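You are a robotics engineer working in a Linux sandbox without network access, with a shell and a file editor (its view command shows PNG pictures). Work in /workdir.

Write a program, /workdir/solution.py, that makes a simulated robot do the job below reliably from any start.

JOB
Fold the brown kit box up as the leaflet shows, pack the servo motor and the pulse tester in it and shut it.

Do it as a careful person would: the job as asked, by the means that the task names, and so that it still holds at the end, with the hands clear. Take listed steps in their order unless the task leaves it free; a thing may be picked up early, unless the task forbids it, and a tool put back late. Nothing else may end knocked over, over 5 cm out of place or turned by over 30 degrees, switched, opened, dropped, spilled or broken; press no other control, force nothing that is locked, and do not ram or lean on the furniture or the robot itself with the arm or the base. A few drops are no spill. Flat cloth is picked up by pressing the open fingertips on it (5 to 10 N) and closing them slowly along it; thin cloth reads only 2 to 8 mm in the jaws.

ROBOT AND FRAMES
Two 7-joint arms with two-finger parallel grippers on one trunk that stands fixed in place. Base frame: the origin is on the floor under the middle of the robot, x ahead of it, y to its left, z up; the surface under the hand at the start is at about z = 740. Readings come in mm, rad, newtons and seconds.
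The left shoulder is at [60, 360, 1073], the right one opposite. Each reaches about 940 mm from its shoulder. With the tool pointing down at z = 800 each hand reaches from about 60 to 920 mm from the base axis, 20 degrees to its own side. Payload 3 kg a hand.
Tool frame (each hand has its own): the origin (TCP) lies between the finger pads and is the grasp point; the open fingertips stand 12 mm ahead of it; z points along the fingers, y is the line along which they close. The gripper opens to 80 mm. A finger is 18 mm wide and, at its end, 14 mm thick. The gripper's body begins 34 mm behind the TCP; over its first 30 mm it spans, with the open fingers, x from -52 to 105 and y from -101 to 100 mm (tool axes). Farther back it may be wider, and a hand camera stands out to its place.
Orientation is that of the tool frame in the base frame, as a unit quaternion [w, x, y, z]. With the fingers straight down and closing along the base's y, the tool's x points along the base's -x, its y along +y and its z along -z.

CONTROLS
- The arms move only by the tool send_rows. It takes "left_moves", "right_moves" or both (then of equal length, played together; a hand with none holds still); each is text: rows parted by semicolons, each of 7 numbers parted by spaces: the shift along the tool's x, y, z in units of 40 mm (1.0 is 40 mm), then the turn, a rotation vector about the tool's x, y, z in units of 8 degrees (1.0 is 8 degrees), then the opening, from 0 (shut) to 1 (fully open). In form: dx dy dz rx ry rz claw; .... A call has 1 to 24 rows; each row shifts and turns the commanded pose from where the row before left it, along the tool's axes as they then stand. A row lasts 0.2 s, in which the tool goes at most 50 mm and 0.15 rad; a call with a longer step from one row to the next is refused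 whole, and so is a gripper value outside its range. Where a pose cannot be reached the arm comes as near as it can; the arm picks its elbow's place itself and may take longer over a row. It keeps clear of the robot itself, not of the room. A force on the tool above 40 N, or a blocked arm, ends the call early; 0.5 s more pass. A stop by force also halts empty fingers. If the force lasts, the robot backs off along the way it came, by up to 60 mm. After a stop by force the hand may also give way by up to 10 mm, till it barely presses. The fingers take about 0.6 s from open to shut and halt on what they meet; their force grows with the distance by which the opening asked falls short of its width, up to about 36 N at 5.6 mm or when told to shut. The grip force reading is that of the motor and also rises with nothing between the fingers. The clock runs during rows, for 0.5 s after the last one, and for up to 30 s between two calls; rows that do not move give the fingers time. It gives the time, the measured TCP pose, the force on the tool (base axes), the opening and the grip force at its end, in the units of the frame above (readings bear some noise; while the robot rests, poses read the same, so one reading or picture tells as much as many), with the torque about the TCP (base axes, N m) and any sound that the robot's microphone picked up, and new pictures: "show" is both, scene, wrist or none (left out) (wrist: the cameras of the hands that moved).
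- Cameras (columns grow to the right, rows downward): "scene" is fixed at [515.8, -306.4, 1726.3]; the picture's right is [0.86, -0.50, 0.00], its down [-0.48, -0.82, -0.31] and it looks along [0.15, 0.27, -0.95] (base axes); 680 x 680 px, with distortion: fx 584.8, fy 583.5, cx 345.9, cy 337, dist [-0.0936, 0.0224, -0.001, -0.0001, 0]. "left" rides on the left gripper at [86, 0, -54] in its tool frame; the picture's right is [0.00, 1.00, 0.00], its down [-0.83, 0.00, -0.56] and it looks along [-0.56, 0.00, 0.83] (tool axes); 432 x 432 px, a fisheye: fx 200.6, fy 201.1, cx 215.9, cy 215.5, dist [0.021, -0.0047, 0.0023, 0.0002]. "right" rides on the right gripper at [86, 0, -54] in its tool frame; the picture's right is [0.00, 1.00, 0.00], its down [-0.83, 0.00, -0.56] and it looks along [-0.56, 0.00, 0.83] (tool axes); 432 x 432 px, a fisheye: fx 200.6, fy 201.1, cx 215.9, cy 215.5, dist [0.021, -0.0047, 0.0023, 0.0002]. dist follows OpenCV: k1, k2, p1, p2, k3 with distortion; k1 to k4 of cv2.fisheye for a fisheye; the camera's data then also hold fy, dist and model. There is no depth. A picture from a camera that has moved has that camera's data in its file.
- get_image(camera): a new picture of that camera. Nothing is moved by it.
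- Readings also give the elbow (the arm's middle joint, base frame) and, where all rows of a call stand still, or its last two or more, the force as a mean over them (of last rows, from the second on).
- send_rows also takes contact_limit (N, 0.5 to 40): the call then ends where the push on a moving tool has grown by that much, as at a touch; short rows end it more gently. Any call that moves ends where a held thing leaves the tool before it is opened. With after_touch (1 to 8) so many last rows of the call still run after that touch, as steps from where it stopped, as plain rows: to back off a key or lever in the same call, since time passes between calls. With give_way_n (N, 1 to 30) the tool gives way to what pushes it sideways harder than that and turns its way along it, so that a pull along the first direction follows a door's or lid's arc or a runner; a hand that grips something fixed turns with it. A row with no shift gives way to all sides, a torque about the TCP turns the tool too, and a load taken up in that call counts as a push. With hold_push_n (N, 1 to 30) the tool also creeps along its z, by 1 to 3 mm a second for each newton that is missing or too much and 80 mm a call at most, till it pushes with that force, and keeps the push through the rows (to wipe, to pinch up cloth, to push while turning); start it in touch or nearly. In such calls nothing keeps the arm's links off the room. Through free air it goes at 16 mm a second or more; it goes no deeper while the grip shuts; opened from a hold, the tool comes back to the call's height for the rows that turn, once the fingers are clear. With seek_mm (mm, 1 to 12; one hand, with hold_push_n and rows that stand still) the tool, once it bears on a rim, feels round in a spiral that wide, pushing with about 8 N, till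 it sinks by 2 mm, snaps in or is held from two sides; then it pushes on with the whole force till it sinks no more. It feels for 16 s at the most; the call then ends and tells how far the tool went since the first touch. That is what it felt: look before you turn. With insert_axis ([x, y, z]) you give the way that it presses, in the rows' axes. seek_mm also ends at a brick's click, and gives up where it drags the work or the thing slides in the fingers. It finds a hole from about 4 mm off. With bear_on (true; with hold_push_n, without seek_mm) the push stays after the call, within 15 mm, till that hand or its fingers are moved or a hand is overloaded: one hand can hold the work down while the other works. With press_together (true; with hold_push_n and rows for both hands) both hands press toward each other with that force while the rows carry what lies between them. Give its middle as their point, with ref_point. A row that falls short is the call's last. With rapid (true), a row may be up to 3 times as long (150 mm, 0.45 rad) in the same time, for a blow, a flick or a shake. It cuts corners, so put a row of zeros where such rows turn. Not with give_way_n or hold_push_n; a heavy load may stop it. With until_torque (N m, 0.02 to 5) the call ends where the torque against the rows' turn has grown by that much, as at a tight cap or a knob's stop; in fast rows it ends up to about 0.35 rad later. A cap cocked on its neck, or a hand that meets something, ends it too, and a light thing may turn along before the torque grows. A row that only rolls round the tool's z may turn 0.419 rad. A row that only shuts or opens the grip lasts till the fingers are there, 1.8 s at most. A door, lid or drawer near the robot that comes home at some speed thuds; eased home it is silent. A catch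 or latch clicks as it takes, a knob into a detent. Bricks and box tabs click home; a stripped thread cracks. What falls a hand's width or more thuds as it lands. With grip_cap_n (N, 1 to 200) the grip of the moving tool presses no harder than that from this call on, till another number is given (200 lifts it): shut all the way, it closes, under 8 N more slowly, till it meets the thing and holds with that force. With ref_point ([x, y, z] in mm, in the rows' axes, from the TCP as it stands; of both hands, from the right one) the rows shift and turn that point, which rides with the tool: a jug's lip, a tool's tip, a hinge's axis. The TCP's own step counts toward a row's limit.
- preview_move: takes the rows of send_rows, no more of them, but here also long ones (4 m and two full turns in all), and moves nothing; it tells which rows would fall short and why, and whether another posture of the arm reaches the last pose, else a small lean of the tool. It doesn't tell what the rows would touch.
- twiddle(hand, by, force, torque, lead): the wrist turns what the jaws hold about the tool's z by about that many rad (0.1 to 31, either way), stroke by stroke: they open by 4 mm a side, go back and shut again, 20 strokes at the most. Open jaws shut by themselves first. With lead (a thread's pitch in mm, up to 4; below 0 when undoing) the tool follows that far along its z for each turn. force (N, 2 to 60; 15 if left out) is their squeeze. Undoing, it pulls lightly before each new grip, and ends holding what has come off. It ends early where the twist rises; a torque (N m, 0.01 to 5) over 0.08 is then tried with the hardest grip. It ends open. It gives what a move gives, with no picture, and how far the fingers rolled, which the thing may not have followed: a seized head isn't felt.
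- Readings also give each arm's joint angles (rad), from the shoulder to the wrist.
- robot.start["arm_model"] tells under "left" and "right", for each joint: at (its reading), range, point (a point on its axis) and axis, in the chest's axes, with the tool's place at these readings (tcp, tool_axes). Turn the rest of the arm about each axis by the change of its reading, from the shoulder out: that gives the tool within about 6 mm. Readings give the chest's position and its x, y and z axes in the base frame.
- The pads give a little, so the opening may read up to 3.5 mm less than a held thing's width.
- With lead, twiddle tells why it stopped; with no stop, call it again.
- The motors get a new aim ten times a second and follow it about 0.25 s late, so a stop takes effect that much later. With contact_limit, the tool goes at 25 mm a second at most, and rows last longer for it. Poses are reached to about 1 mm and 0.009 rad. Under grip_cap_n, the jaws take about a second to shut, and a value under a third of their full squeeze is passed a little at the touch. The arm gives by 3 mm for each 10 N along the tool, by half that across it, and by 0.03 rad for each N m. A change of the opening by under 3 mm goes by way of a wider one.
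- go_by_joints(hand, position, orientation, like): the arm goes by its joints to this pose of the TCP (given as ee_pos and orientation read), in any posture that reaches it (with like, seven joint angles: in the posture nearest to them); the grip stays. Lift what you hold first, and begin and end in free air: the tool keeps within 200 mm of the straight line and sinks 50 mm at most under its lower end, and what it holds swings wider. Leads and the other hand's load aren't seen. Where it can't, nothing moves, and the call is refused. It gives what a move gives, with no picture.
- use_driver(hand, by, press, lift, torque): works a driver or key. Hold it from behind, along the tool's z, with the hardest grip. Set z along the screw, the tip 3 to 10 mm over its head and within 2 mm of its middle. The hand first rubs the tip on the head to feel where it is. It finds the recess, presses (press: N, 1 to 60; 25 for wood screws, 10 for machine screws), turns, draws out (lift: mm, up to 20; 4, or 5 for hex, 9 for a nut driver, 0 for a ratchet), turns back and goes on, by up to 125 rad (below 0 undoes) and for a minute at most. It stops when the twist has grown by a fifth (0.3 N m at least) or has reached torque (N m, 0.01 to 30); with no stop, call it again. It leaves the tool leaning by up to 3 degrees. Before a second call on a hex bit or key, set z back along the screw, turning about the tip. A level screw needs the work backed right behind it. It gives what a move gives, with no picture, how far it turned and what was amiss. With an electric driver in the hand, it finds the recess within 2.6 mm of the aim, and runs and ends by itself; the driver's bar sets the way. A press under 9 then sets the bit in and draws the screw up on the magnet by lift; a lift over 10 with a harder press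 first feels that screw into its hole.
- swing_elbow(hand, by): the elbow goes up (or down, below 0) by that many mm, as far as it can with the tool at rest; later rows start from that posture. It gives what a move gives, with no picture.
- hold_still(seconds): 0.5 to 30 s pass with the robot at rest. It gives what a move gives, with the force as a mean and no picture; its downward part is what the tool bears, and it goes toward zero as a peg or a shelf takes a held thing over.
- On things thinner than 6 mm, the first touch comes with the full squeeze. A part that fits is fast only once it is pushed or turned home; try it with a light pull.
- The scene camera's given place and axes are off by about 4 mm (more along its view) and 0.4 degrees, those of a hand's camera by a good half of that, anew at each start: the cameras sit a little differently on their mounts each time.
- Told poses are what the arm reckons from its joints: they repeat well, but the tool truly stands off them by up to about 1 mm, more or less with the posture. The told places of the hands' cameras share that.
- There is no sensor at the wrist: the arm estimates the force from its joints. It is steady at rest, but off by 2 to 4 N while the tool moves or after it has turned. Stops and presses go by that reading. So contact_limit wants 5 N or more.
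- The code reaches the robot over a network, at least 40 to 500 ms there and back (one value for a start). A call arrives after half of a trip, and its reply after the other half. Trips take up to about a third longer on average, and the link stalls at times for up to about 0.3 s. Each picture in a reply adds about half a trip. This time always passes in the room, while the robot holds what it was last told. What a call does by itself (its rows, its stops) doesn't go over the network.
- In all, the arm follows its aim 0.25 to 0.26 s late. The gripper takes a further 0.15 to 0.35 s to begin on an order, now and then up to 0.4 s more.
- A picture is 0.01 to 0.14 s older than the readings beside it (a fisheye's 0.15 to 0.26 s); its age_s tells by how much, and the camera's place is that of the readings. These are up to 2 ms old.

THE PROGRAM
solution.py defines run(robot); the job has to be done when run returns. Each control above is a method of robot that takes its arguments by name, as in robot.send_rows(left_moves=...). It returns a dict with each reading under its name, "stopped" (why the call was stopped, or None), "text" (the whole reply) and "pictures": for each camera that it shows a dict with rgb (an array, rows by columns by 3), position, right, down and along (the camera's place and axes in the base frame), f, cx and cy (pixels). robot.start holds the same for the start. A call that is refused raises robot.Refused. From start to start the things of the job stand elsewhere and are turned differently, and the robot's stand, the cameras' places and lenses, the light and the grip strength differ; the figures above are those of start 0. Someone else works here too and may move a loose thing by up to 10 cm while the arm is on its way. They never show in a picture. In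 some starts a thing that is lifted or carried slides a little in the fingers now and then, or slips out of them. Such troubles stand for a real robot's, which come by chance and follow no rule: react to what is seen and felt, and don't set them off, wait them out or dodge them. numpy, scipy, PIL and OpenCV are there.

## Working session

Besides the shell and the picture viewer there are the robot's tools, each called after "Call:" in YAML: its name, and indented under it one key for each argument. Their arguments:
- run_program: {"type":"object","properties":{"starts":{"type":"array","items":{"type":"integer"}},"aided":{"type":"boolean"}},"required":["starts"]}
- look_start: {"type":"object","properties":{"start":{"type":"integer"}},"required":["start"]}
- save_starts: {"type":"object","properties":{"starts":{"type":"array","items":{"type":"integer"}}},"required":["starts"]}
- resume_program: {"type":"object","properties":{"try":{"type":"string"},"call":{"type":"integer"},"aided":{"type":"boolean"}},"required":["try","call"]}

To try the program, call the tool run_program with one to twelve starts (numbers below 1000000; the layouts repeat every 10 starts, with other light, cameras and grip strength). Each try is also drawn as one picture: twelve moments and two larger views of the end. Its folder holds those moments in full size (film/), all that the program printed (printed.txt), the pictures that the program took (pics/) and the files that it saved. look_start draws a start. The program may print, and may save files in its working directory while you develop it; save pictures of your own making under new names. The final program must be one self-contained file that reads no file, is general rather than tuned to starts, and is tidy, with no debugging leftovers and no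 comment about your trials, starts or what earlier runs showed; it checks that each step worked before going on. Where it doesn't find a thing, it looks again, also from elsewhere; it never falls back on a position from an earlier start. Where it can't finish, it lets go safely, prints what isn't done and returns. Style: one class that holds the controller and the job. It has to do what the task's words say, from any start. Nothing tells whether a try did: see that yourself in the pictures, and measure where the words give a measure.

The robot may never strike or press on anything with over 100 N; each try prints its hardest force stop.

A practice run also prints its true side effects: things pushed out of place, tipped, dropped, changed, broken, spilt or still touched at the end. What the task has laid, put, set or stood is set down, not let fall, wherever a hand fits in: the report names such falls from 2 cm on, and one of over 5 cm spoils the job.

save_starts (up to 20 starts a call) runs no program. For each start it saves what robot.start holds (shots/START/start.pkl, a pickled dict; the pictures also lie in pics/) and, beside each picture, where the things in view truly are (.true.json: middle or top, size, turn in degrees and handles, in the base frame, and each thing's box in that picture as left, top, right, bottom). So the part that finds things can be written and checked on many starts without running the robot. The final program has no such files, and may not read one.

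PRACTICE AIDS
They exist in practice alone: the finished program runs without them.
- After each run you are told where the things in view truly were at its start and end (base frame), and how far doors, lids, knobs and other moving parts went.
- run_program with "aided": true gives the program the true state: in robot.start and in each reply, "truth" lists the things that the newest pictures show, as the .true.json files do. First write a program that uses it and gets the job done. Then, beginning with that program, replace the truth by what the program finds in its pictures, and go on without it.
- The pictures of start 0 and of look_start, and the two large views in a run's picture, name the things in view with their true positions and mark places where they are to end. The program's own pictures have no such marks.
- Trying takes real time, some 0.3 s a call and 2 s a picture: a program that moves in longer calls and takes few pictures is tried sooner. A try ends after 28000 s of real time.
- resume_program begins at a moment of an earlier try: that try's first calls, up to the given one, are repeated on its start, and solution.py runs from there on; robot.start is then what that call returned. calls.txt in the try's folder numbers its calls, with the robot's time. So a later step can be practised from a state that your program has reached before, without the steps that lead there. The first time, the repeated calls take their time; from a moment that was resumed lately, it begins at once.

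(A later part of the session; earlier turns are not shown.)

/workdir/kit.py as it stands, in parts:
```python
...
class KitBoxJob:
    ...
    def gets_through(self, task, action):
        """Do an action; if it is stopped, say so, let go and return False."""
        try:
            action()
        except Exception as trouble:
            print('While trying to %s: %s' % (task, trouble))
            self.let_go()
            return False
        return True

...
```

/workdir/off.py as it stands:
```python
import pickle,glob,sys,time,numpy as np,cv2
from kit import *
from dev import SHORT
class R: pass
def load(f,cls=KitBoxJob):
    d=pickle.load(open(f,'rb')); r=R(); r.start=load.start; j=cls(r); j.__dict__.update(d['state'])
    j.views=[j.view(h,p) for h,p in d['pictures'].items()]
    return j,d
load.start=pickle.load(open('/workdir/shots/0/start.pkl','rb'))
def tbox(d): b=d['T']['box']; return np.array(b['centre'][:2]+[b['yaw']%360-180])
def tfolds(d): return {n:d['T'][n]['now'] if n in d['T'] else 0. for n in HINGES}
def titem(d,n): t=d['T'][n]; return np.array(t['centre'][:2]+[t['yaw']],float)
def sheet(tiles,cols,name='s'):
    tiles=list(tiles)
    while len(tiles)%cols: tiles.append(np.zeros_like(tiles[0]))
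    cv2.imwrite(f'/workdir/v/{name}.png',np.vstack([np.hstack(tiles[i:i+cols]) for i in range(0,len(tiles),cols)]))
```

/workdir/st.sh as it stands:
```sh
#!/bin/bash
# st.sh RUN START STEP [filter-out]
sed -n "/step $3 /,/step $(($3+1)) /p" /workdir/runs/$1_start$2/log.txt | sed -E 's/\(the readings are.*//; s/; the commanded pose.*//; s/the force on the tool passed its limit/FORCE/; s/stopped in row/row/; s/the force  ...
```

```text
truly, parts that move: brown kit box right side turns from 90 (shut) to 0 (open) degrees: 0 at the start, 0 to 147.7 on the way, 91.3 at the end; brown kit box right back ear turns from 90 (shut) to 0 (open) degrees: 0 at the start, -30.3 to 167.4 on the way, 89.5 at the end; brown kit box right front ear turns from 90 (shut) to 0 (open) degrees: -0 at the start, -30.3 to 161.2 on the way, 89.6 at the end; brown kit box right lid wing turns from 90 (shut) to 0 (open) degrees: 0 at the start, 0 to 172 on the way, 96.3 at the end; brown kit box back wall turns from 90 (shut) to 0 (open) degrees: -0 at the start, -1.6 to 90.5 on the way, 87.5 at the end; brown kit box front wall turns from 90 (shut) to 0 (open) degrees: -0 at the start, -0 to 93.4 on the way, 89.6 at the end; brown kit box wall top turns from 90 (shut) to 0 (open) degrees: -0 at the start, -0.2 to 80.3 on the way, 75.8 at the end; brown kit box inner wall turns from 90 (shut) to 0 (open) degrees: 0 at the start, 0 to 121.9 on the way, 103.1 at the end

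start 46: the program ran to its end; ended at 806 s after 331 calls; force stops 5, the hardest at 40 N; side effects: servo motor was let fall 3 cm into its place; picture: runs/042_start46/film.png
truly, at the start (base frame, mm): brown kit box middle [738.0, -176.0, 741.0], turned 173.0 degrees; servo motor middle [603.0, 4.0, 750.0], turned -48.0 degrees; brown kit box inside top [738.0, -178.0, 743.0], turned 173.0 degrees; pulse tester middle [651.0, 122.0, 750.0], turned 85.0 degrees; clogged carbon filter middle [660.0, 310.0, 754.0], turned -99.0 degrees; brown kit box right back ear middle [620.0, -272.0, 741.0], turned to 0.0 degrees (shut 90.0, open 0.0); brown kit box right lid wing middle [615.0, -381.0, 741.0], turned to 0.0 degrees (shut 90.0, open 0.0); brown kit box right side middle [634.0, -162.0, 741.0], turned to 0.0 degrees (shut 90.0, open 0.0); white knob nut middle [800.0, 415.0, 823.0], turned -90.0 degrees; brown kit box inner wall middle [760.0, -12.0, 741.0], turned to 0.0 degrees (shut 90.0, open 0.0); brown kit box right front ear middle [648.0, -51.0, 741.0], turned to -0.0 degrees (shut 90.0, open 0.0); brown kit box wall top middle [756.0, -39.0, 741.0], turned to -0.0 degrees (shut 90.0, open 0.0); brown kit box back wall middle [724.0, -286.0, 741.0], turned to -0.0 degrees (shut 90.0, open 0.0); brown kit box lid middle [711.0, -390.0, 741.0], turned to 0.0 degrees (shut 90.0, open 0.0); brown kit box front wall middle [753.0, -66.0, 741.0], turned to -0.0 degrees (shut 90.0, open 0.0); absorber grille middle [800.0, 490.0, 822.0], turned -90.0 degrees
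truly, at the end (base frame, mm): brown kit box middle [575.0, -35.0, 741.0], turned 178.0 degrees; servo motor middle [622.0, 26.0, 764.0], turned 1.0 degrees; brown kit box inside top [574.0, -37.0, 743.0], turned 178.0 degrees; pulse tester middle [565.0, -6.0, 752.0], turned -58.0 degrees; brown kit box lid flap middle [568.0, -259.0, 917.0], turned to 46.6 degrees (shut 90.0, open 0.0); brown kit box left lid wing middle [645.0, -201.0, 847.0], turned to 95.8 degrees (shut 90.0, open 0.0); brown kit box lid middle [569.0, -212.0, 834.0], turned to 16.1 degrees (shut 90.0, open 0.0); brown kit box right lid wing middle [495.0, -197.0, 847.0], turned to 96.3 degrees (shut 90.0, open 0.0); brown kit box wall top middle [577.0, 48.0, 790.0], turned to 77.1 degrees (shut 90.0, open 0.0); brown kit box front wall middle [577.0, 51.0, 766.0], turned to 89.6 degrees (shut 90.0, open 0.0); brown kit box inner wall middle [577.0, 44.0, 767.0], turned to 101.8 degrees (shut 90.0, open 0.0); brown kit box right front ear middle [524.0, 50.0, 766.0], turned to 89.6 degrees (shut 90.0, open 0.0); brown kit box left back ear middle [627.0, -122.0, 766.0], turned to 85.8 degrees (shut 90.0, open 0.0); brown kit box back wall middle [571.0, -142.0, 756.0], turned to 35.6 degrees (shut 90.0, open 0.0); brown kit box left side middle [657.0, -38.0, 766.0], turned to 88.6 degrees (shut 90.0, open 0.0); brown kit box right back ear middle [517.0, -119.0, 766.0], turned to 86.4 degrees (shut 90.0, open 0.0)
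truly, parts that move: brown kit box right back ear turns from 90 (shut) to 0 (open) degrees: 0 at the start, -28.9 to 167.3 on the way, 86.4 at the end; brown kit box right lid wing turns from 90 (shut) to 0 (open) degrees: 0 at the start, 0 to 172 on the way, 96.3 at the end; brown kit box right side turns from 90 (shut) to 0 (open) degrees: 0 at the start, 0 to 147.3 on the way, 88.6 at the end; brown kit box inner wall turns from 90 (shut) to 0 (open) degrees: 0 at the start, 0 to 121.9 on the way, 101.8 at the end; brown kit box right front ear turns from 90 (shut) to 0 (open) degrees: -0 at the start, -28.9 to 157.7 on the way, 89.6 at the end; brown kit box wall top turns from 90 (shut) to 0 (open) degrees: -0 at the start, -0.2 to 80.5 on the way, 77.1 at the end; brown kit box back wall turns from 90 (shut) to 0 (open) degrees: -0 at the start, -1.7 to 90.5 on the way, 35.6 at the end; brown kit box lid turns from 90 (shut) to 0 (open) degrees: 0 at the start, -0.7 to 43.8 on the way, 16.1 at the end

start 47: the program ran to its end; ended at 1219 s after 536 calls; force stops 0; side effects: servo motor was let fall 5 cm into its place; picture: runs/042_start47/film.png
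truly, at the start (base frame, mm): brown kit box middle [712.0, 0.0, 741.0], turned -164.0 degrees; servo motor middle [734.0, 214.0, 750.0], turned 170.0 degrees; brown kit box inside top [712.0, -2.0, 743.0], turned -164.0 degrees; pulse tester middle [828.0, 304.0, 750.0], turned 115.0 degrees; brown kit box right side middle [610.0, -30.0, 741.0], turned to -0.0 degrees (shut 90.0, open 0.0); brown kit box right back ear middle [641.0, -136.0, 741.0], turned to 0.0 degrees (shut 90.0, open 0.0); brown kit box right front ear middle [579.0, 78.0, 741.0], turned to -0.0 degrees (shut 90.0, open 0.0); brown kit box right lid wing middle [681.0, -238.0, 741.0], turned to 0.0 degrees (shut 90.0, open 0.0); brown kit box back wall middle [742.0, -107.0, 741.0], turned to -0.0 degrees (shut 90.0, open 0.0); brown kit box front wall middle [681.0, 106.0, 741.0], turned to -0.0 degrees (shut 90.0, open 0.0); brown kit box wall top middle [673.0, 132.0, 741.0], turned to 0.0 degrees (shut 90.0, open 0.0); brown kit box lid middle [772.0, -208.0, 741.0], turned to 0.0 degrees (shut 90.0, open 0.0); brown kit box inner wall middle [666.0, 158.0, 741.0], turned to 0.0 degrees (shut 90.0, open 0.0); clogged carbon filter middle [660.0, 410.0, 754.0], turned -99.0 degrees; brown kit box left side middle [813.0, 29.0, 741.0], turned to -0.0 degrees (shut 90.0, open 0.0); brown kit box left back ear middle [844.0, -77.0, 742.0], turned to 0.0 degrees (shut 90.0, open 0.0)
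truly, at the end (base frame, mm): brown kit box middle [573.0, -36.0, 741.0], turned 179.0 degrees; servo motor middle [683.0, -15.0, 761.0], turned 102.0 degrees; brown kit box inside top [573.0, -38.0, 743.0], turned 179.0 degrees; pulse tester middle [828.0, 304.0, 750.0], turned 115.0 degrees; brown kit box left lid wing middle [646.0, -201.0, 847.0], turned to 95.5 degrees (shut 90.0, open 0.0); brown kit box lid flap middle [570.0, -261.0, 916.0], turned to 45.9 degrees (shut 90.0, open 0.0); brown kit box lid middle [571.0, -213.0, 833.0], turned to 15.7 degrees (shut 90.0, open 0.0); brown kit box left back ear middle [627.0, -122.0, 766.0], turned to 86.2 degrees (shut 90.0, open 0.0); brown kit box left side middle [655.0, -37.0, 766.0], turned to 88.6 degrees (shut 90.0, open 0.0); brown kit box right lid wing middle [496.0, -200.0, 847.0], turned to 96.3 degrees (shut 90.0, open 0.0); brown kit box back wall middle [572.0, -143.0, 756.0], turned to 35.7 degrees (shut 90.0, open 0.0); brown kit box wall top middle [574.0, 47.0, 790.0], turned to 77.4 degrees (shut 90.0, open 0.0); clogged carbon filter middle [660.0, 410.0, 754.0], turned -99.0 degrees; brown kit box right back ear middle [517.0, -122.0, 766.0], turned to 83.9 degrees (shut 90.0, open 0.0); brown kit box inner wall middle [574.0, 43.0, 767.0], turned to 101.6 degrees (shut 90.0, open 0.0); brown kit box front wall middle [574.0, 50.0, 766.0], turned to 89.6 degrees (shut 90.0, open 0.0)
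truly, parts that move: brown kit box right side turns from 90 (shut) to 0 (open) degrees: -0 at the start, -0 to 146.9 on the way, 88.6 at the end; brown kit box right back ear turns from 90 (shut) to 0 (open) degrees: 0 at the start, -27.9 to 162.5 on the way, 83.9 at the end; brown kit box right front ear turns from 90 (shut) to 0 (open) degrees: -0 at the start, -27.9 to 158.6 on the way, 89.6 at the end; brown kit box right lid wing turns from 90 (shut) to 0 (open) degrees: 0 at the start, 0 to 172 on the way, 96.3 at the end; brown kit box back wall turns from 90 (shut) to 0 (open) degrees: -0 at the start, -1.7 to 90.5 on the way, 35.7 at the end; brown kit box front wall turns from 90 (shut) to 0 (open) degrees: -0 at the start, -0 to 93.5 on the way, 89.6 at the end; brown kit box wall top turns from 90 (shut) to 0 (open) degrees: 0 at the start, -0.2 to 81 on the way, 77.4 at the end; brown kit box lid turns from 90 (shut) to 0 (open) degrees: 0 at the start, -0.8 to 43.7 on the way, 15.7 at the end

start 48: the program ran to its end; ended at 884 s after 354 calls; force stops 0; side effects: pulse tester was let fall 5 cm into its place; picture: runs/042_start48/film.png
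truly, at the start (base frame, mm): brown kit box middle [666.0, -11.0, 741.0], turned -178.0 degrees; servo motor middle [846.0, 310.0, 750.0], turned 101.0 degrees; brown kit box inside top [666.0, -13.0, 743.0], turned -178.0 degrees; pulse tester middle [815.0, 200.0, 750.0], turned -75.0 degrees; brown kit box back wall middle [671.0, -122.0, 741.0], turned to -0.0 degrees (shut 90.0, open 0.0); brown kit box right back ear middle [565.0, -126.0, 741.0], turned to 0.0 degrees (shut 90.0, open 0.0); brown kit box lid middle [675.0, -228.0, 741.0], turned to 0.0 degrees (shut 90.0, open 0.0); brown kit box right lid wing middle [579.0, -235.0, 741.0], turned to 0.0 degrees (shut 90.0, open 0.0); brown kit box left back ear middle [776.0, -117.0, 741.0], turned to 0.0 degrees (shut 90.0, open 0.0); brown kit box left lid wing middle [771.0, -227.0, 741.0], turned to 0.0 degrees (shut 90.0, open 0.0); brown kit box right side middle [561.0, -16.0, 741.0], turned to 0.0 degrees (shut 90.0, open 0.0); brown kit box left side middle [772.0, -7.0, 741.0], turned to 0.0 degrees (shut 90.0, open 0.0); brown kit box lid flap middle [679.0, -328.0, 741.0], turned to 0.0 degrees (shut 90.0, open 0.0); brown kit box front wall middle [662.0, 99.0, 741.0], turned to -0.0 degrees (shut 90.0, open 0.0); brown kit box right front ear middle [556.0, 97.0, 741.0], turned to -0.0 degrees (shut 90.0, open 0.0); brown kit box wall top middle [661.0, 127.0, 741.0], turned to -0.0 degrees (shut 90.0, open 0.0)
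truly, at the end (base frame, mm): brown kit box middle [555.0, -39.0, 741.0], turned 180.0 degrees; servo motor middle [846.0, 310.0, 750.0], turned 101.0 degrees; brown kit box inside top [555.0, -41.0, 743.0], turned 180.0 degrees; pulse tester middle [689.0, -34.0, 760.0], turned -76.0 degrees; brown kit box wall top middle [556.0, 44.0, 790.0], turned to 78.8 degrees (shut 90.0, open 0.0); brown kit box lid flap middle [554.0, -268.0, 913.0], turned to 47.4 degrees (shut 90.0, open 0.0); brown kit box inner wall middle [556.0, 40.0, 767.0], turned to 100.2 degrees (shut 90.0, open 0.0); brown kit box front wall middle [556.0, 47.0, 766.0], turned to 89.5 degrees (shut 90.0, open 0.0); brown kit box left side middle [636.0, -40.0, 766.0], turned to 91.6 degrees (shut 90.0, open 0.0); brown kit box right side middle [473.0, -39.0, 766.0], turned to 88.7 degrees (shut 90.0, open 0.0); brown kit box left back ear middle [609.0, -124.0, 765.0], turned to 87.7 degrees (shut 90.0, open 0.0); brown kit box lid middle [554.0, -218.0, 831.0], turned to 15.6 degrees (shut 90.0, open 0.0); brown kit box left lid wing middle [629.0, -206.0, 846.0], turned to 96.2 degrees (shut 90.0, open 0.0); brown kit box right back ear middle [500.0, -124.0, 766.0], turned to 86.9 degrees (shut 90.0, open 0.0); brown kit box right lid wing middle [479.0, -205.0, 846.0], turned to 96.5 degrees (shut 90.0, open 0.0); brown kit box back wall middle [555.0, -146.0, 755.0], turned to 34.4 degrees (shut 90.0, open 0.0)
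truly, parts that move: brown kit box back wall turns from 90 (shut) to 0 (open) degrees: -0 at the start, -1.8 to 90.5 on the way, 34.4 at the end; brown kit box right back ear turns from 90 (shut) to 0 (open) degrees: 0 at the start, -28 to 163.1 on the way, 86.9 at the end; brown kit box lid turns from 90 (shut) to 0 (open) degrees: 0 at the start, -0.9 to 44.2 on the way, 15.6 at the end; brown kit box right lid wing turns from 90 (shut) to 0 (open) degrees: 0 at the start, 0 to 172 on the way, 96.5 at the end; brown kit box left back ear turns from 90 (shut) to 0 (open) degrees: 0 at the start, -27.9 to 165.7 on the way, 87.7 at the end; brown kit box left lid wing turns from 90 (shut) to 0 (open) degrees: 0 at the start, 0 to 172 on the way, 96.2 at the end; brown kit box right side turns from 90 (shut) to 0 (open) degrees: 0 at the start, 0 to 147.1 on the way, 88.7 at the end; brown kit box left side turns from 90 (shut) to 0 (open) degrees: 0 at the start, 0 to 146.9 on the way, 91.6 at the end

start 49: the program ran to its end; ended at 669 s after 271 calls; force stops 0; side effects: kit box is still touched; kit box right side is still touched; kb servo is still touched; kit box left side is still touched; picture: runs/042_start49/film.png
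truly, at the start (base frame, mm): brown kit box middle [713.0, -223.0, 741.0], turned -167.0 degrees; servo motor middle [677.0, 26.0, 750.0], turned -173.0 degrees; brown kit box inside top [714.0, -225.0, 743.0], turned -167.0 degrees; pulse tester middle [802.0, 63.0, 750.0], turned 172.0 degrees; brown kit box right side middle [610.0, -247.0, 741.0], turned to 0.0 degrees (shut 90.0, open 0.0); clogged carbon filter middle [660.0, 260.0, 754.0], turned -99.0 degrees; brown kit box right back ear middle [636.0, -354.0, 741.0], turned to 0.0 degrees (shut 90.0, open 0.0); brown kit box right front ear middle [585.0, -138.0, 741.0], turned to -0.0 degrees (shut 90.0, open 0.0); brown kit box inner wall middle [676.0, -62.0, 741.0], turned to 0.0 degrees (shut 90.0, open 0.0); white knob nut middle [800.0, 365.0, 823.0], turned -90.0 degrees; brown kit box right lid wing middle [670.0, -459.0, 741.0], turned to 0.0 degrees (shut 90.0, open 0.0); brown kit box wall top middle [682.0, -89.0, 741.0], turned to -0.0 degrees (shut 90.0, open 0.0); brown kit box back wall middle [738.0, -331.0, 741.0], turned to -0.0 degrees (shut 90.0, open 0.0); brown kit box front wall middle [688.0, -115.0, 741.0], turned to -0.0 degrees (shut 90.0, open 0.0); brown kit box left front ear middle [791.0, -90.0, 741.0], turned to -0.0 degrees (shut 90.0, open 0.0)
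truly, at the end (base frame, mm): brown kit box middle [587.0, 37.0, 985.0], turned -87.0 degrees; servo motor middle [543.0, -28.0, 991.0], turned -177.0 degrees; pulse tester middle [802.0, 63.0, 750.0], turned 172.0 degrees; brown kit box inner wall middle [514.0, 24.0, 1024.0], turned to 102.2 degrees (shut 90.0, open 0.0); brown kit box front wall middle [506.0, 24.0, 1023.0], turned to 89.6 degrees (shut 90.0, open 0.0); brown kit box wall top middle [514.0, 19.0, 1046.0], turned to 76.7 degrees (shut 90.0, open 0.0); brown kit box right side middle [595.0, -49.0, 990.0], turned to 88.2 degrees (shut 90.0, open 0.0); brown kit box left side middle [588.0, 111.0, 1027.0], turned to 88.2 degrees (shut 90.0, open 0.0); brown kit box right back ear middle [678.0, -16.0, 982.0], turned to 85.3 degrees (shut 90.0, open 0.0); brown kit box left back ear middle [674.0, 92.0, 1007.0], turned to 84.7 degrees (shut 90.0, open 0.0); brown kit box back wall middle [694.0, 42.0, 980.0], turned to 33.9 degrees (shut 90.0, open 0.0); brown kit box right lid wing middle [775.0, -45.0, 1039.0], turned to 95.5 degrees (shut 90.0, open 0.0); brown kit box lid middle [780.0, 32.0, 1040.0], turned to 14.9 degrees (shut 90.0, open 0.0); brown kit box left lid wing middle [768.0, 102.0, 1073.0], turned to 95.0 degrees (shut 90.0, open 0.0); brown kit box lid flap middle [846.0, 19.0, 1109.0], turned to 46.3 degrees (shut 90.0, open 0.0); clogged carbon filter middle [660.0, 260.0, 754.0], turned -99.0 degrees
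truly, parts that move: brown kit box right side turns from 90 (shut) to 0 (open) degrees: 0 at the start, 0 to 146.4 on the way, 88.2 at the end; brown kit box right back ear turns from 90 (shut) to 0 (open) degrees: 0 at the start, -27.1 to 166.4 on the way, 85.3 at the end; brown kit box right front ear turns from 90 (shut) to 0 (open) degrees: -0 at the start, -27.2 to 158.2 on the way, 90 at the end; brown kit box inner wall turns from 90 (shut) to 0 (open) degrees: 0 at the start, 0 to 121.7 on the way, 102.2 at the end; brown kit box right lid wing turns from 90 (shut) to 0 (open) degrees: 0 at the start, 0 to 172 on the way, 95.5 at the end; brown kit box wall top turns from 90 (shut) to 0 (open) degrees: -0 at the start, -0.2 to 80.9 on the way, 76.7 at the end; brown kit box back wall turns from 90 (shut) to 0 (open) degrees: -0 at the start, -1.8 to 90.5 on the way, 33.9 at the end; brown kit box front wall turns from 90 (shut) to 0 (open) degrees: -0 at the start, -0 to 94.7 on the way, 89.6 at the end
/workdir/kit.py:653: RuntimeWarning: divide by zero encountered in log
  step = np.hypot(np.log(light[:, 2:] / light[:, :-2]), red[:, 2:] - red[:, :-2]).max(axis=1)
```

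```bash
cd /workdir; for s in 40 42 43 44 46 47 48 49; do echo "##### $s"; sed -n '/^DROP/,$p' runs/042_start$s/log.txt | grep -aE '^(DROP|ITEM|While|Not done|ERR)|TOUCH|force on' | grep -v 'on purpose' | sed -e 's/ [a-z]*:[+-][0-9]*?*//g' -e 's/While trying to/!!/' -e 's/ITEM //' -e 's/servo motor/S/g' -e 's/pulse tester/P/g' | cut -c1-130 | awk 'p!=$0{print} {p=$0}' | head -14; done
```

```text
##### 40
##### 42
DROP S (81, 20, 0, 66)
ERR [ 0.4 -0.4  0.3] 
S False [721.1 -34.2  41. ] truth [666. -18.  90.] tilt 90
!! pack the S: the S is nowhere to be seen
ERR [ 0.4 -0.4  0.2] 
S False [721.1 -34.2  41. ] truth [666. -18.  90.] tilt 90
!! pack the S and the P: the S is nowhere to be seen
Not done: pack the S and the P, shut the box, push it onto the table, see that it has stayed shut, move the hands clear.
##### 43
DROP S (20, 112, 0, 66)
ERR [ 0.2 -1.3 -0. ] 
S True [632.   84.5 126. ] truth [632.  87. -33.] tilt 90
S True [639.3  73.9 133. ] truth [632.  87. -33.] tilt 90
  [260 t=644] pick_up>take_hold l[639.7  74.1 785. ] F[0.6 0.4 0. ] o80 stopped in row 2 (left hand): the force on the tool change
!! pack the S: the fingers came down on something
ERR [ 0.1 -1.2  0.1] 
S True [631.9  84.8 126. ] truth [632.  87. -33.] tilt 90
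S True [639.9  73.3 134. ] truth [632.  87. -33.] tilt 90
  [269 t=666] pick_up>take_hold l[639.8  73.7 785.3] F[-0.1  0.4  0.9] o80 stopped in row 3 (left hand): the force on the tool cha
!! pack the S: the fingers came down on something
ERR [-0.1 -1.2  0.1] 
S True [631.9  84.5 126. ] truth [632.  86. -33.] tilt 90
S True [639.6  73.3 133. ] truth [632.  86. -33.] tilt 90
##### 44
DROP S (45, 68, 0, 66)
ERR [ 2.5 -1.4 -0.1] 
S True [606.7 -15.1  68. ] truth [608. -14.  65.] tilt 180
P True [761.7  57.9  81. ] truth [760.  59. -99.] tilt 0
DROP P (81, 40, 0, 66)
ERR [ 2.7 -1.7 -0.3] 
P True [677.1 -29.6  75. ] truth [652.   4. -90.] tilt 1
P False [677.1 -29.6  75. ] truth [652.   4. -90.] tilt 1
P True [676.7 -16.8  87. ] truth [652.   4. -90.] tilt 1
P False [676.7 -16.8  87. ] truth [652.   4. -90.] tilt 1
P True [676.6 -17.2  81. ] truth [652.   4. -90.] tilt 1
P False [676.6 -17.2  81. ] truth [652.   4. -90.] tilt 1
P True [674.9 -17.1  90. ] truth [652.   4. -90.] tilt 1
P False [674.9 -17.1  90. ] truth [652.   4. -90.] tilt 1
##### 46
DROP P (40, 88, 80, 66)
ERR [ 1.3 -1.1 -0.2] 
P True [625.6 116.5  88. ] truth [623. 117. -92.] tilt 175
P True [624.8 112.6  88. ] truth [623. 117. -92.] tilt 175
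  [264 t=612] pack>set_down l[577.1  -7.9 762.8] F[0.4 0.8 0.1] o40 stopped in row 5 (left hand): the force on the tool changed by
ERR [ 1.3 -1.1 -0.1] 
P True [577.2 -11.9  88. ] truth [577.  -3. -92.] tilt 175
S True [733.3 122.6 132. ] truth [734. 125. -49.] tilt 0
DROP S (20, 74, 45, 66)
ERR [ 1.2 -0.7 -0. ] 
S True [710.1 464.2  78. ] truth [622.  26.   1.] tilt 90
S False [710.1 464.2  78. ] truth [622.  26.   1.] tilt 90
S True [ 561.5 -693.5   -5. ] truth [622.  26.   1.] tilt 90
  [289 t=674] look_closely>fly r[ 526.5 -690.5  872.4] F[-5.5  0.9  4.7] o80 stopped in row 17 (right hand): the force on the tool
##### 47
DROP S (100, 30, 0, 66)
ERR [ 0.4 -1.7  0.1] 
S False [743.1 254.2 173. ] truth [683. -15. 102.] tilt 90
S True [685.8 -14.3  78. ] truth [683. -15. 102.] tilt 90
S False [685.8 -14.3  78. ] truth [683. -15. 102.] tilt 90
S True [686.7 -12.4  80. ] truth [683. -15. 102.] tilt 90
S False [686.7 -12.4  80. ] truth [683. -15. 102.] tilt 90
S True [685.8 -14.1  81. ] truth [683. -15. 102.] tilt 90
S False [685.8 -14.1  81. ] truth [683. -15. 102.] tilt 90
S True [686.5 -12.6  79. ] truth [683. -15. 102.] tilt 90
S False [686.5 -12.6  79. ] truth [683. -15. 102.] tilt 90
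S True [686.3 -13.8  78. ] truth [683. -15. 102.] tilt 90
S False [686.3 -13.8  78. ] truth [683. -15. 102.] tilt 90
S True [685.9 -14.5  78. ] truth [683. -15. 102.] tilt 90
##### 48
DROP P (95, 0, 0, 66)
ERR [ 0.1 -1.  -0.7] 
P True [698.8 -57.3 121. ] truth [688. -34. -75.] tilt 90
P True [671.7 -37.3 104. ] truth [688. -34. -75.] tilt 90
P False [671.7 -37.3 104. ] truth [688. -34. -75.] tilt 90
P True [698.5 -22.   82. ] truth [688. -34. -75.] tilt 90
P True [705.6 -41.3 122. ] truth [688. -34. -75.] tilt 90
  [267 t=665] pick_up>take_hold l[705.4 -40.6 782.8] F[-1.1  0.2  0.2] o66 stopped in row 3 (left hand): the force on the tool cha
!! pack the P: the fingers came down on something
ERR [ 0.8 -1.   0.1] 
P True [695.2 -49.6 124. ] truth [688. -34. -75.] tilt 90
P True [672.1 -38.  105. ] truth [688. -34. -75.] tilt 90
P False [672.1 -38.  105. ] truth [688. -34. -75.] tilt 90
P True [695.7 -21.6  89. ] truth [688. -34. -75.] tilt 90
##### 49
DROP S (-50, 55, 0, 12)
ERR [-47.1 -24.1   0.5] NOT SEEN
ERR [ 56.8 -64.3  -1.1] NOT SEEN
ERR [ 73.8 -57.3  -1.1] NOT SEEN
!! pack the S: the box is nowhere to be seen
ERR [152.8 -72.3  -1.1] NOT SEEN
ERR [ 57.8 -64.3  -2.1] NOT SEEN
ERR [ 53.8 -64.3  -2.1] NOT SEEN
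!! pack the S and the P: the box is nowhere to be seen
Not done: pack the S and the P, shut the box, push it onto the table, see that it has stayed shut, move the hands clear.
```

```bash
cd /workdir; ./st.sh 042 40 15 | cut -c1-170 | head -24; ./st.sh 042 49 15 | cut -c1-170 | sed -n 8,16p; cat > ti6.py <<'E'
from off import *
tiles=[]
for f in sys.argv[2:]:
    j,d=load(f)
    for view in j.views:
        im=view['lens']['rgb'][:,:,::-1].copy()[:360]
        cv2.putText(im,f[f.index('start')+5:][:2]+f[-11:-4],(3,16),0,0.55,(0,255,255),1); tiles.append(im)
sheet(tiles,int(sys.argv[1]))
E
for s in 42 43 44 46 47 48; do ls runs/042_start$s/item_* | tail -22 | sed 's/.*item_//;s/.pkl//' | tr '\n' ' '; echo; done
```

```text
=== step 15 at call 222: pack the servo motor
  [223 t=579] park>fly r[ 479.6 -395.3 1012.8] F[-1.4 -0.3  0.6] o80 
  [224 t=583] look_closely>fly l[673.5 176.4 856.5] F[-0.3  1.4 -0.3] o80 
ITEM servo motor True [679.8 138.8 103. ] truth [675. 140. 103.] tilt 0
  [226 t=586] pick_up l[679.7 139.  856.8] F[-2.   2.9 -0.2] o66 
  [227 t=587] pick_up>take_hold l[680.3 138.2 788.5] F[-0.7  0.3  0.9] o66 
  [228 t=590] pick_up>take_hold l[680.1 138.7 759.8] F[ 0.8  1.2 -1.1] o66 
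  [229 t=592] take_hold>grip l[680.2 138.9 760.1] F[ 1.7  1.3 -1.5] o36 cap20 
  [230 t=595]  l[629.   14.4 776.7] F[-1.3  1.9  0.8] o37 row 10 (left): FORCE at 40 N 
While trying to pack the servo motor: row 10 (left): FORCE at 40 N 
  [231 t=597] let_go l[629.1  14.5 776.5] F[-0.4 -0.5  1.4] o37 row 1 (left): TOUCH
  [232 t=599] let_go>grip l[629.   14.4 776.6] F[-0.5 -1.7  1.3] o53 cap200 
  [233 t=600] let_go>rise l[629.7  15.2 902.3] F[3.7 0.1 0.9] o53 
BOX [593.4 -34.    1.2] fs=88 ns=91 ffe=85 nfe=85 fbe=86 nbe=85 fw=87 wt=43 iw=103 bw=35 lid=14 flap=45 fwing=98 nwing=97 cpu 3.7
ERR [ 0.4 -2.   0.2] ffe:-5 nfe:-5 wt:-34 
ITEM servo motor True [631.6  15.  118. ] truth [626.  18. 114.] tilt 0
  [236 t=611] park>fly r[ 479.8 -395.8 1011.9] F[ 0.1 -0.3 -0.3] o80 
  [237 t=613] look_closely>fly l[615.2  46.  857. ] F[ 2.3 -0.7 -0.4] o80 
ITEM servo motor True [631.3  16.  125. ] truth [626.  18. 114.] tilt 0
  [239 t=616] pick_up l[631.4  16.  856.5] F[0.5 1.1 0.7] o66 
  [240 t=618] pick_up>take_hold l[634.   14.8 799.8] F[-0.7  0.  22.9] o66 
  [241 t=619] pick_up>take_hold l[631.1  15.5 780.2] F[ 0.2 -0.4  1.1] o66 row 4 (left): TOUCH
While trying to pack the servo motor: the fingers came down on something
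  [242 t=621] let_go>grip l[631.9  16.3 780.6] F[-0.2 -0.7  0.6] o80 cap200 
  [243 t=546] take_hold>grip l[674.9 136.2 760.2] F[1.2 0.3 0.4] o41 cap20 
  [244 t=551]  l[527.7  19.4 765.5] F[-2.6  2.6  6.5] o41 
DROP servo motor (-50, 55, 0, 12)
  [245 t=553] release>grip l[527.9  19.  766.7] F[0.4 0.9 4.4] o57 cap200 
While trying to pack the servo motor: dropped on purpose
  [246 t=554] let_go>grip l[528.5  18.9 767.4] F[0.3 3.4 6. ] o72 cap200 
  [247 t=556] let_go>rise l[528.2  19.7 900.9] F[0.1 1.9 0.2] o72 
BOX [575.9 -38.1  -2.5] fs=90 ns=89 ffe=85 nfe=84 fbe=83 nbe=85 fw=90 wt=79 iw=95 bw=35 lid=16 flap=47 fwing=96 nwing=96 cpu 6.1
ERR [-47.1 -24.1   0.5] ffe:-5 nfe:-6 iw:-6 NOT SEEN
0009_s 0136_p 0136_s 0138_s 0141_s 0154_s 0164_s 0166_p 0166_s 0216_p 0216_s 0265_p 0265_s 0268_s 0278_s 0280_s 0282_s 0284_s 0286_s 0288_s 0290_s 0292_s 
0009_p 0009_s 0142_p 0142_s 0144_p 0144_s 0192_p 0192_s 0241_p 0241_s 0244_s 0254_s 0257_s 0263_s 0266_s 0272_s 0275_s 0281_s 0284_s 0290_s 0293_s 0300_s 
0430_p 0433_p 0436_p 0439_p 0442_p 0445_p 0448_p 0451_p 0453_p 0456_p 0459_p 0462_p 0465_p 0468_p 0471_p 0474_p 0477_p 0480_p 0483_p 0486_p 0489_p 0492_p 
0243_p 0243_s 0246_p 0255_p 0258_p 0268_p 0271_s 0281_s 0284_s 0287_s 0292_s 0295_s 0298_s 0303_s 0305_s 0310_s 0313_s 0316_s 0322_s 0324_s 0329_s 0331_s 
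0481_s 0484_s 0487_s 0489_s 0492_s 0495_s 0497_s 0500_s 0503_s 0505_s 0508_s 0511_s 0513_s 0516_s 0519_s 0521_s 0524_s 0527_s 0529_s 0532_s 0534_s 0536_s 
0277_p 0280_p 0283_p 0291_p 0294_p 0297_p 0300_p 0304_p 0308_p 0311_p 0314_p 0318_p 0321_p 0324_p 0327_p 0330_p 0334_p 0338_p 0341_p 0344_p 0347_p 0354_p 
```

```bash
cd /workdir; python3 ti6.py 4 runs/042_start42/item_0280_s.pkl runs/042_start42/item_0282_s.pkl runs/042_start43/item_0257_s.pkl runs/042_start47/item_0484_s.pkl runs/042_start48/item_0280_p.pkl runs/042_start48/item_0283_p.pkl runs/042_start46/item_0281_s.pkl runs/042_start46/item_0287_s.pkl
```

```text
(no output)
```

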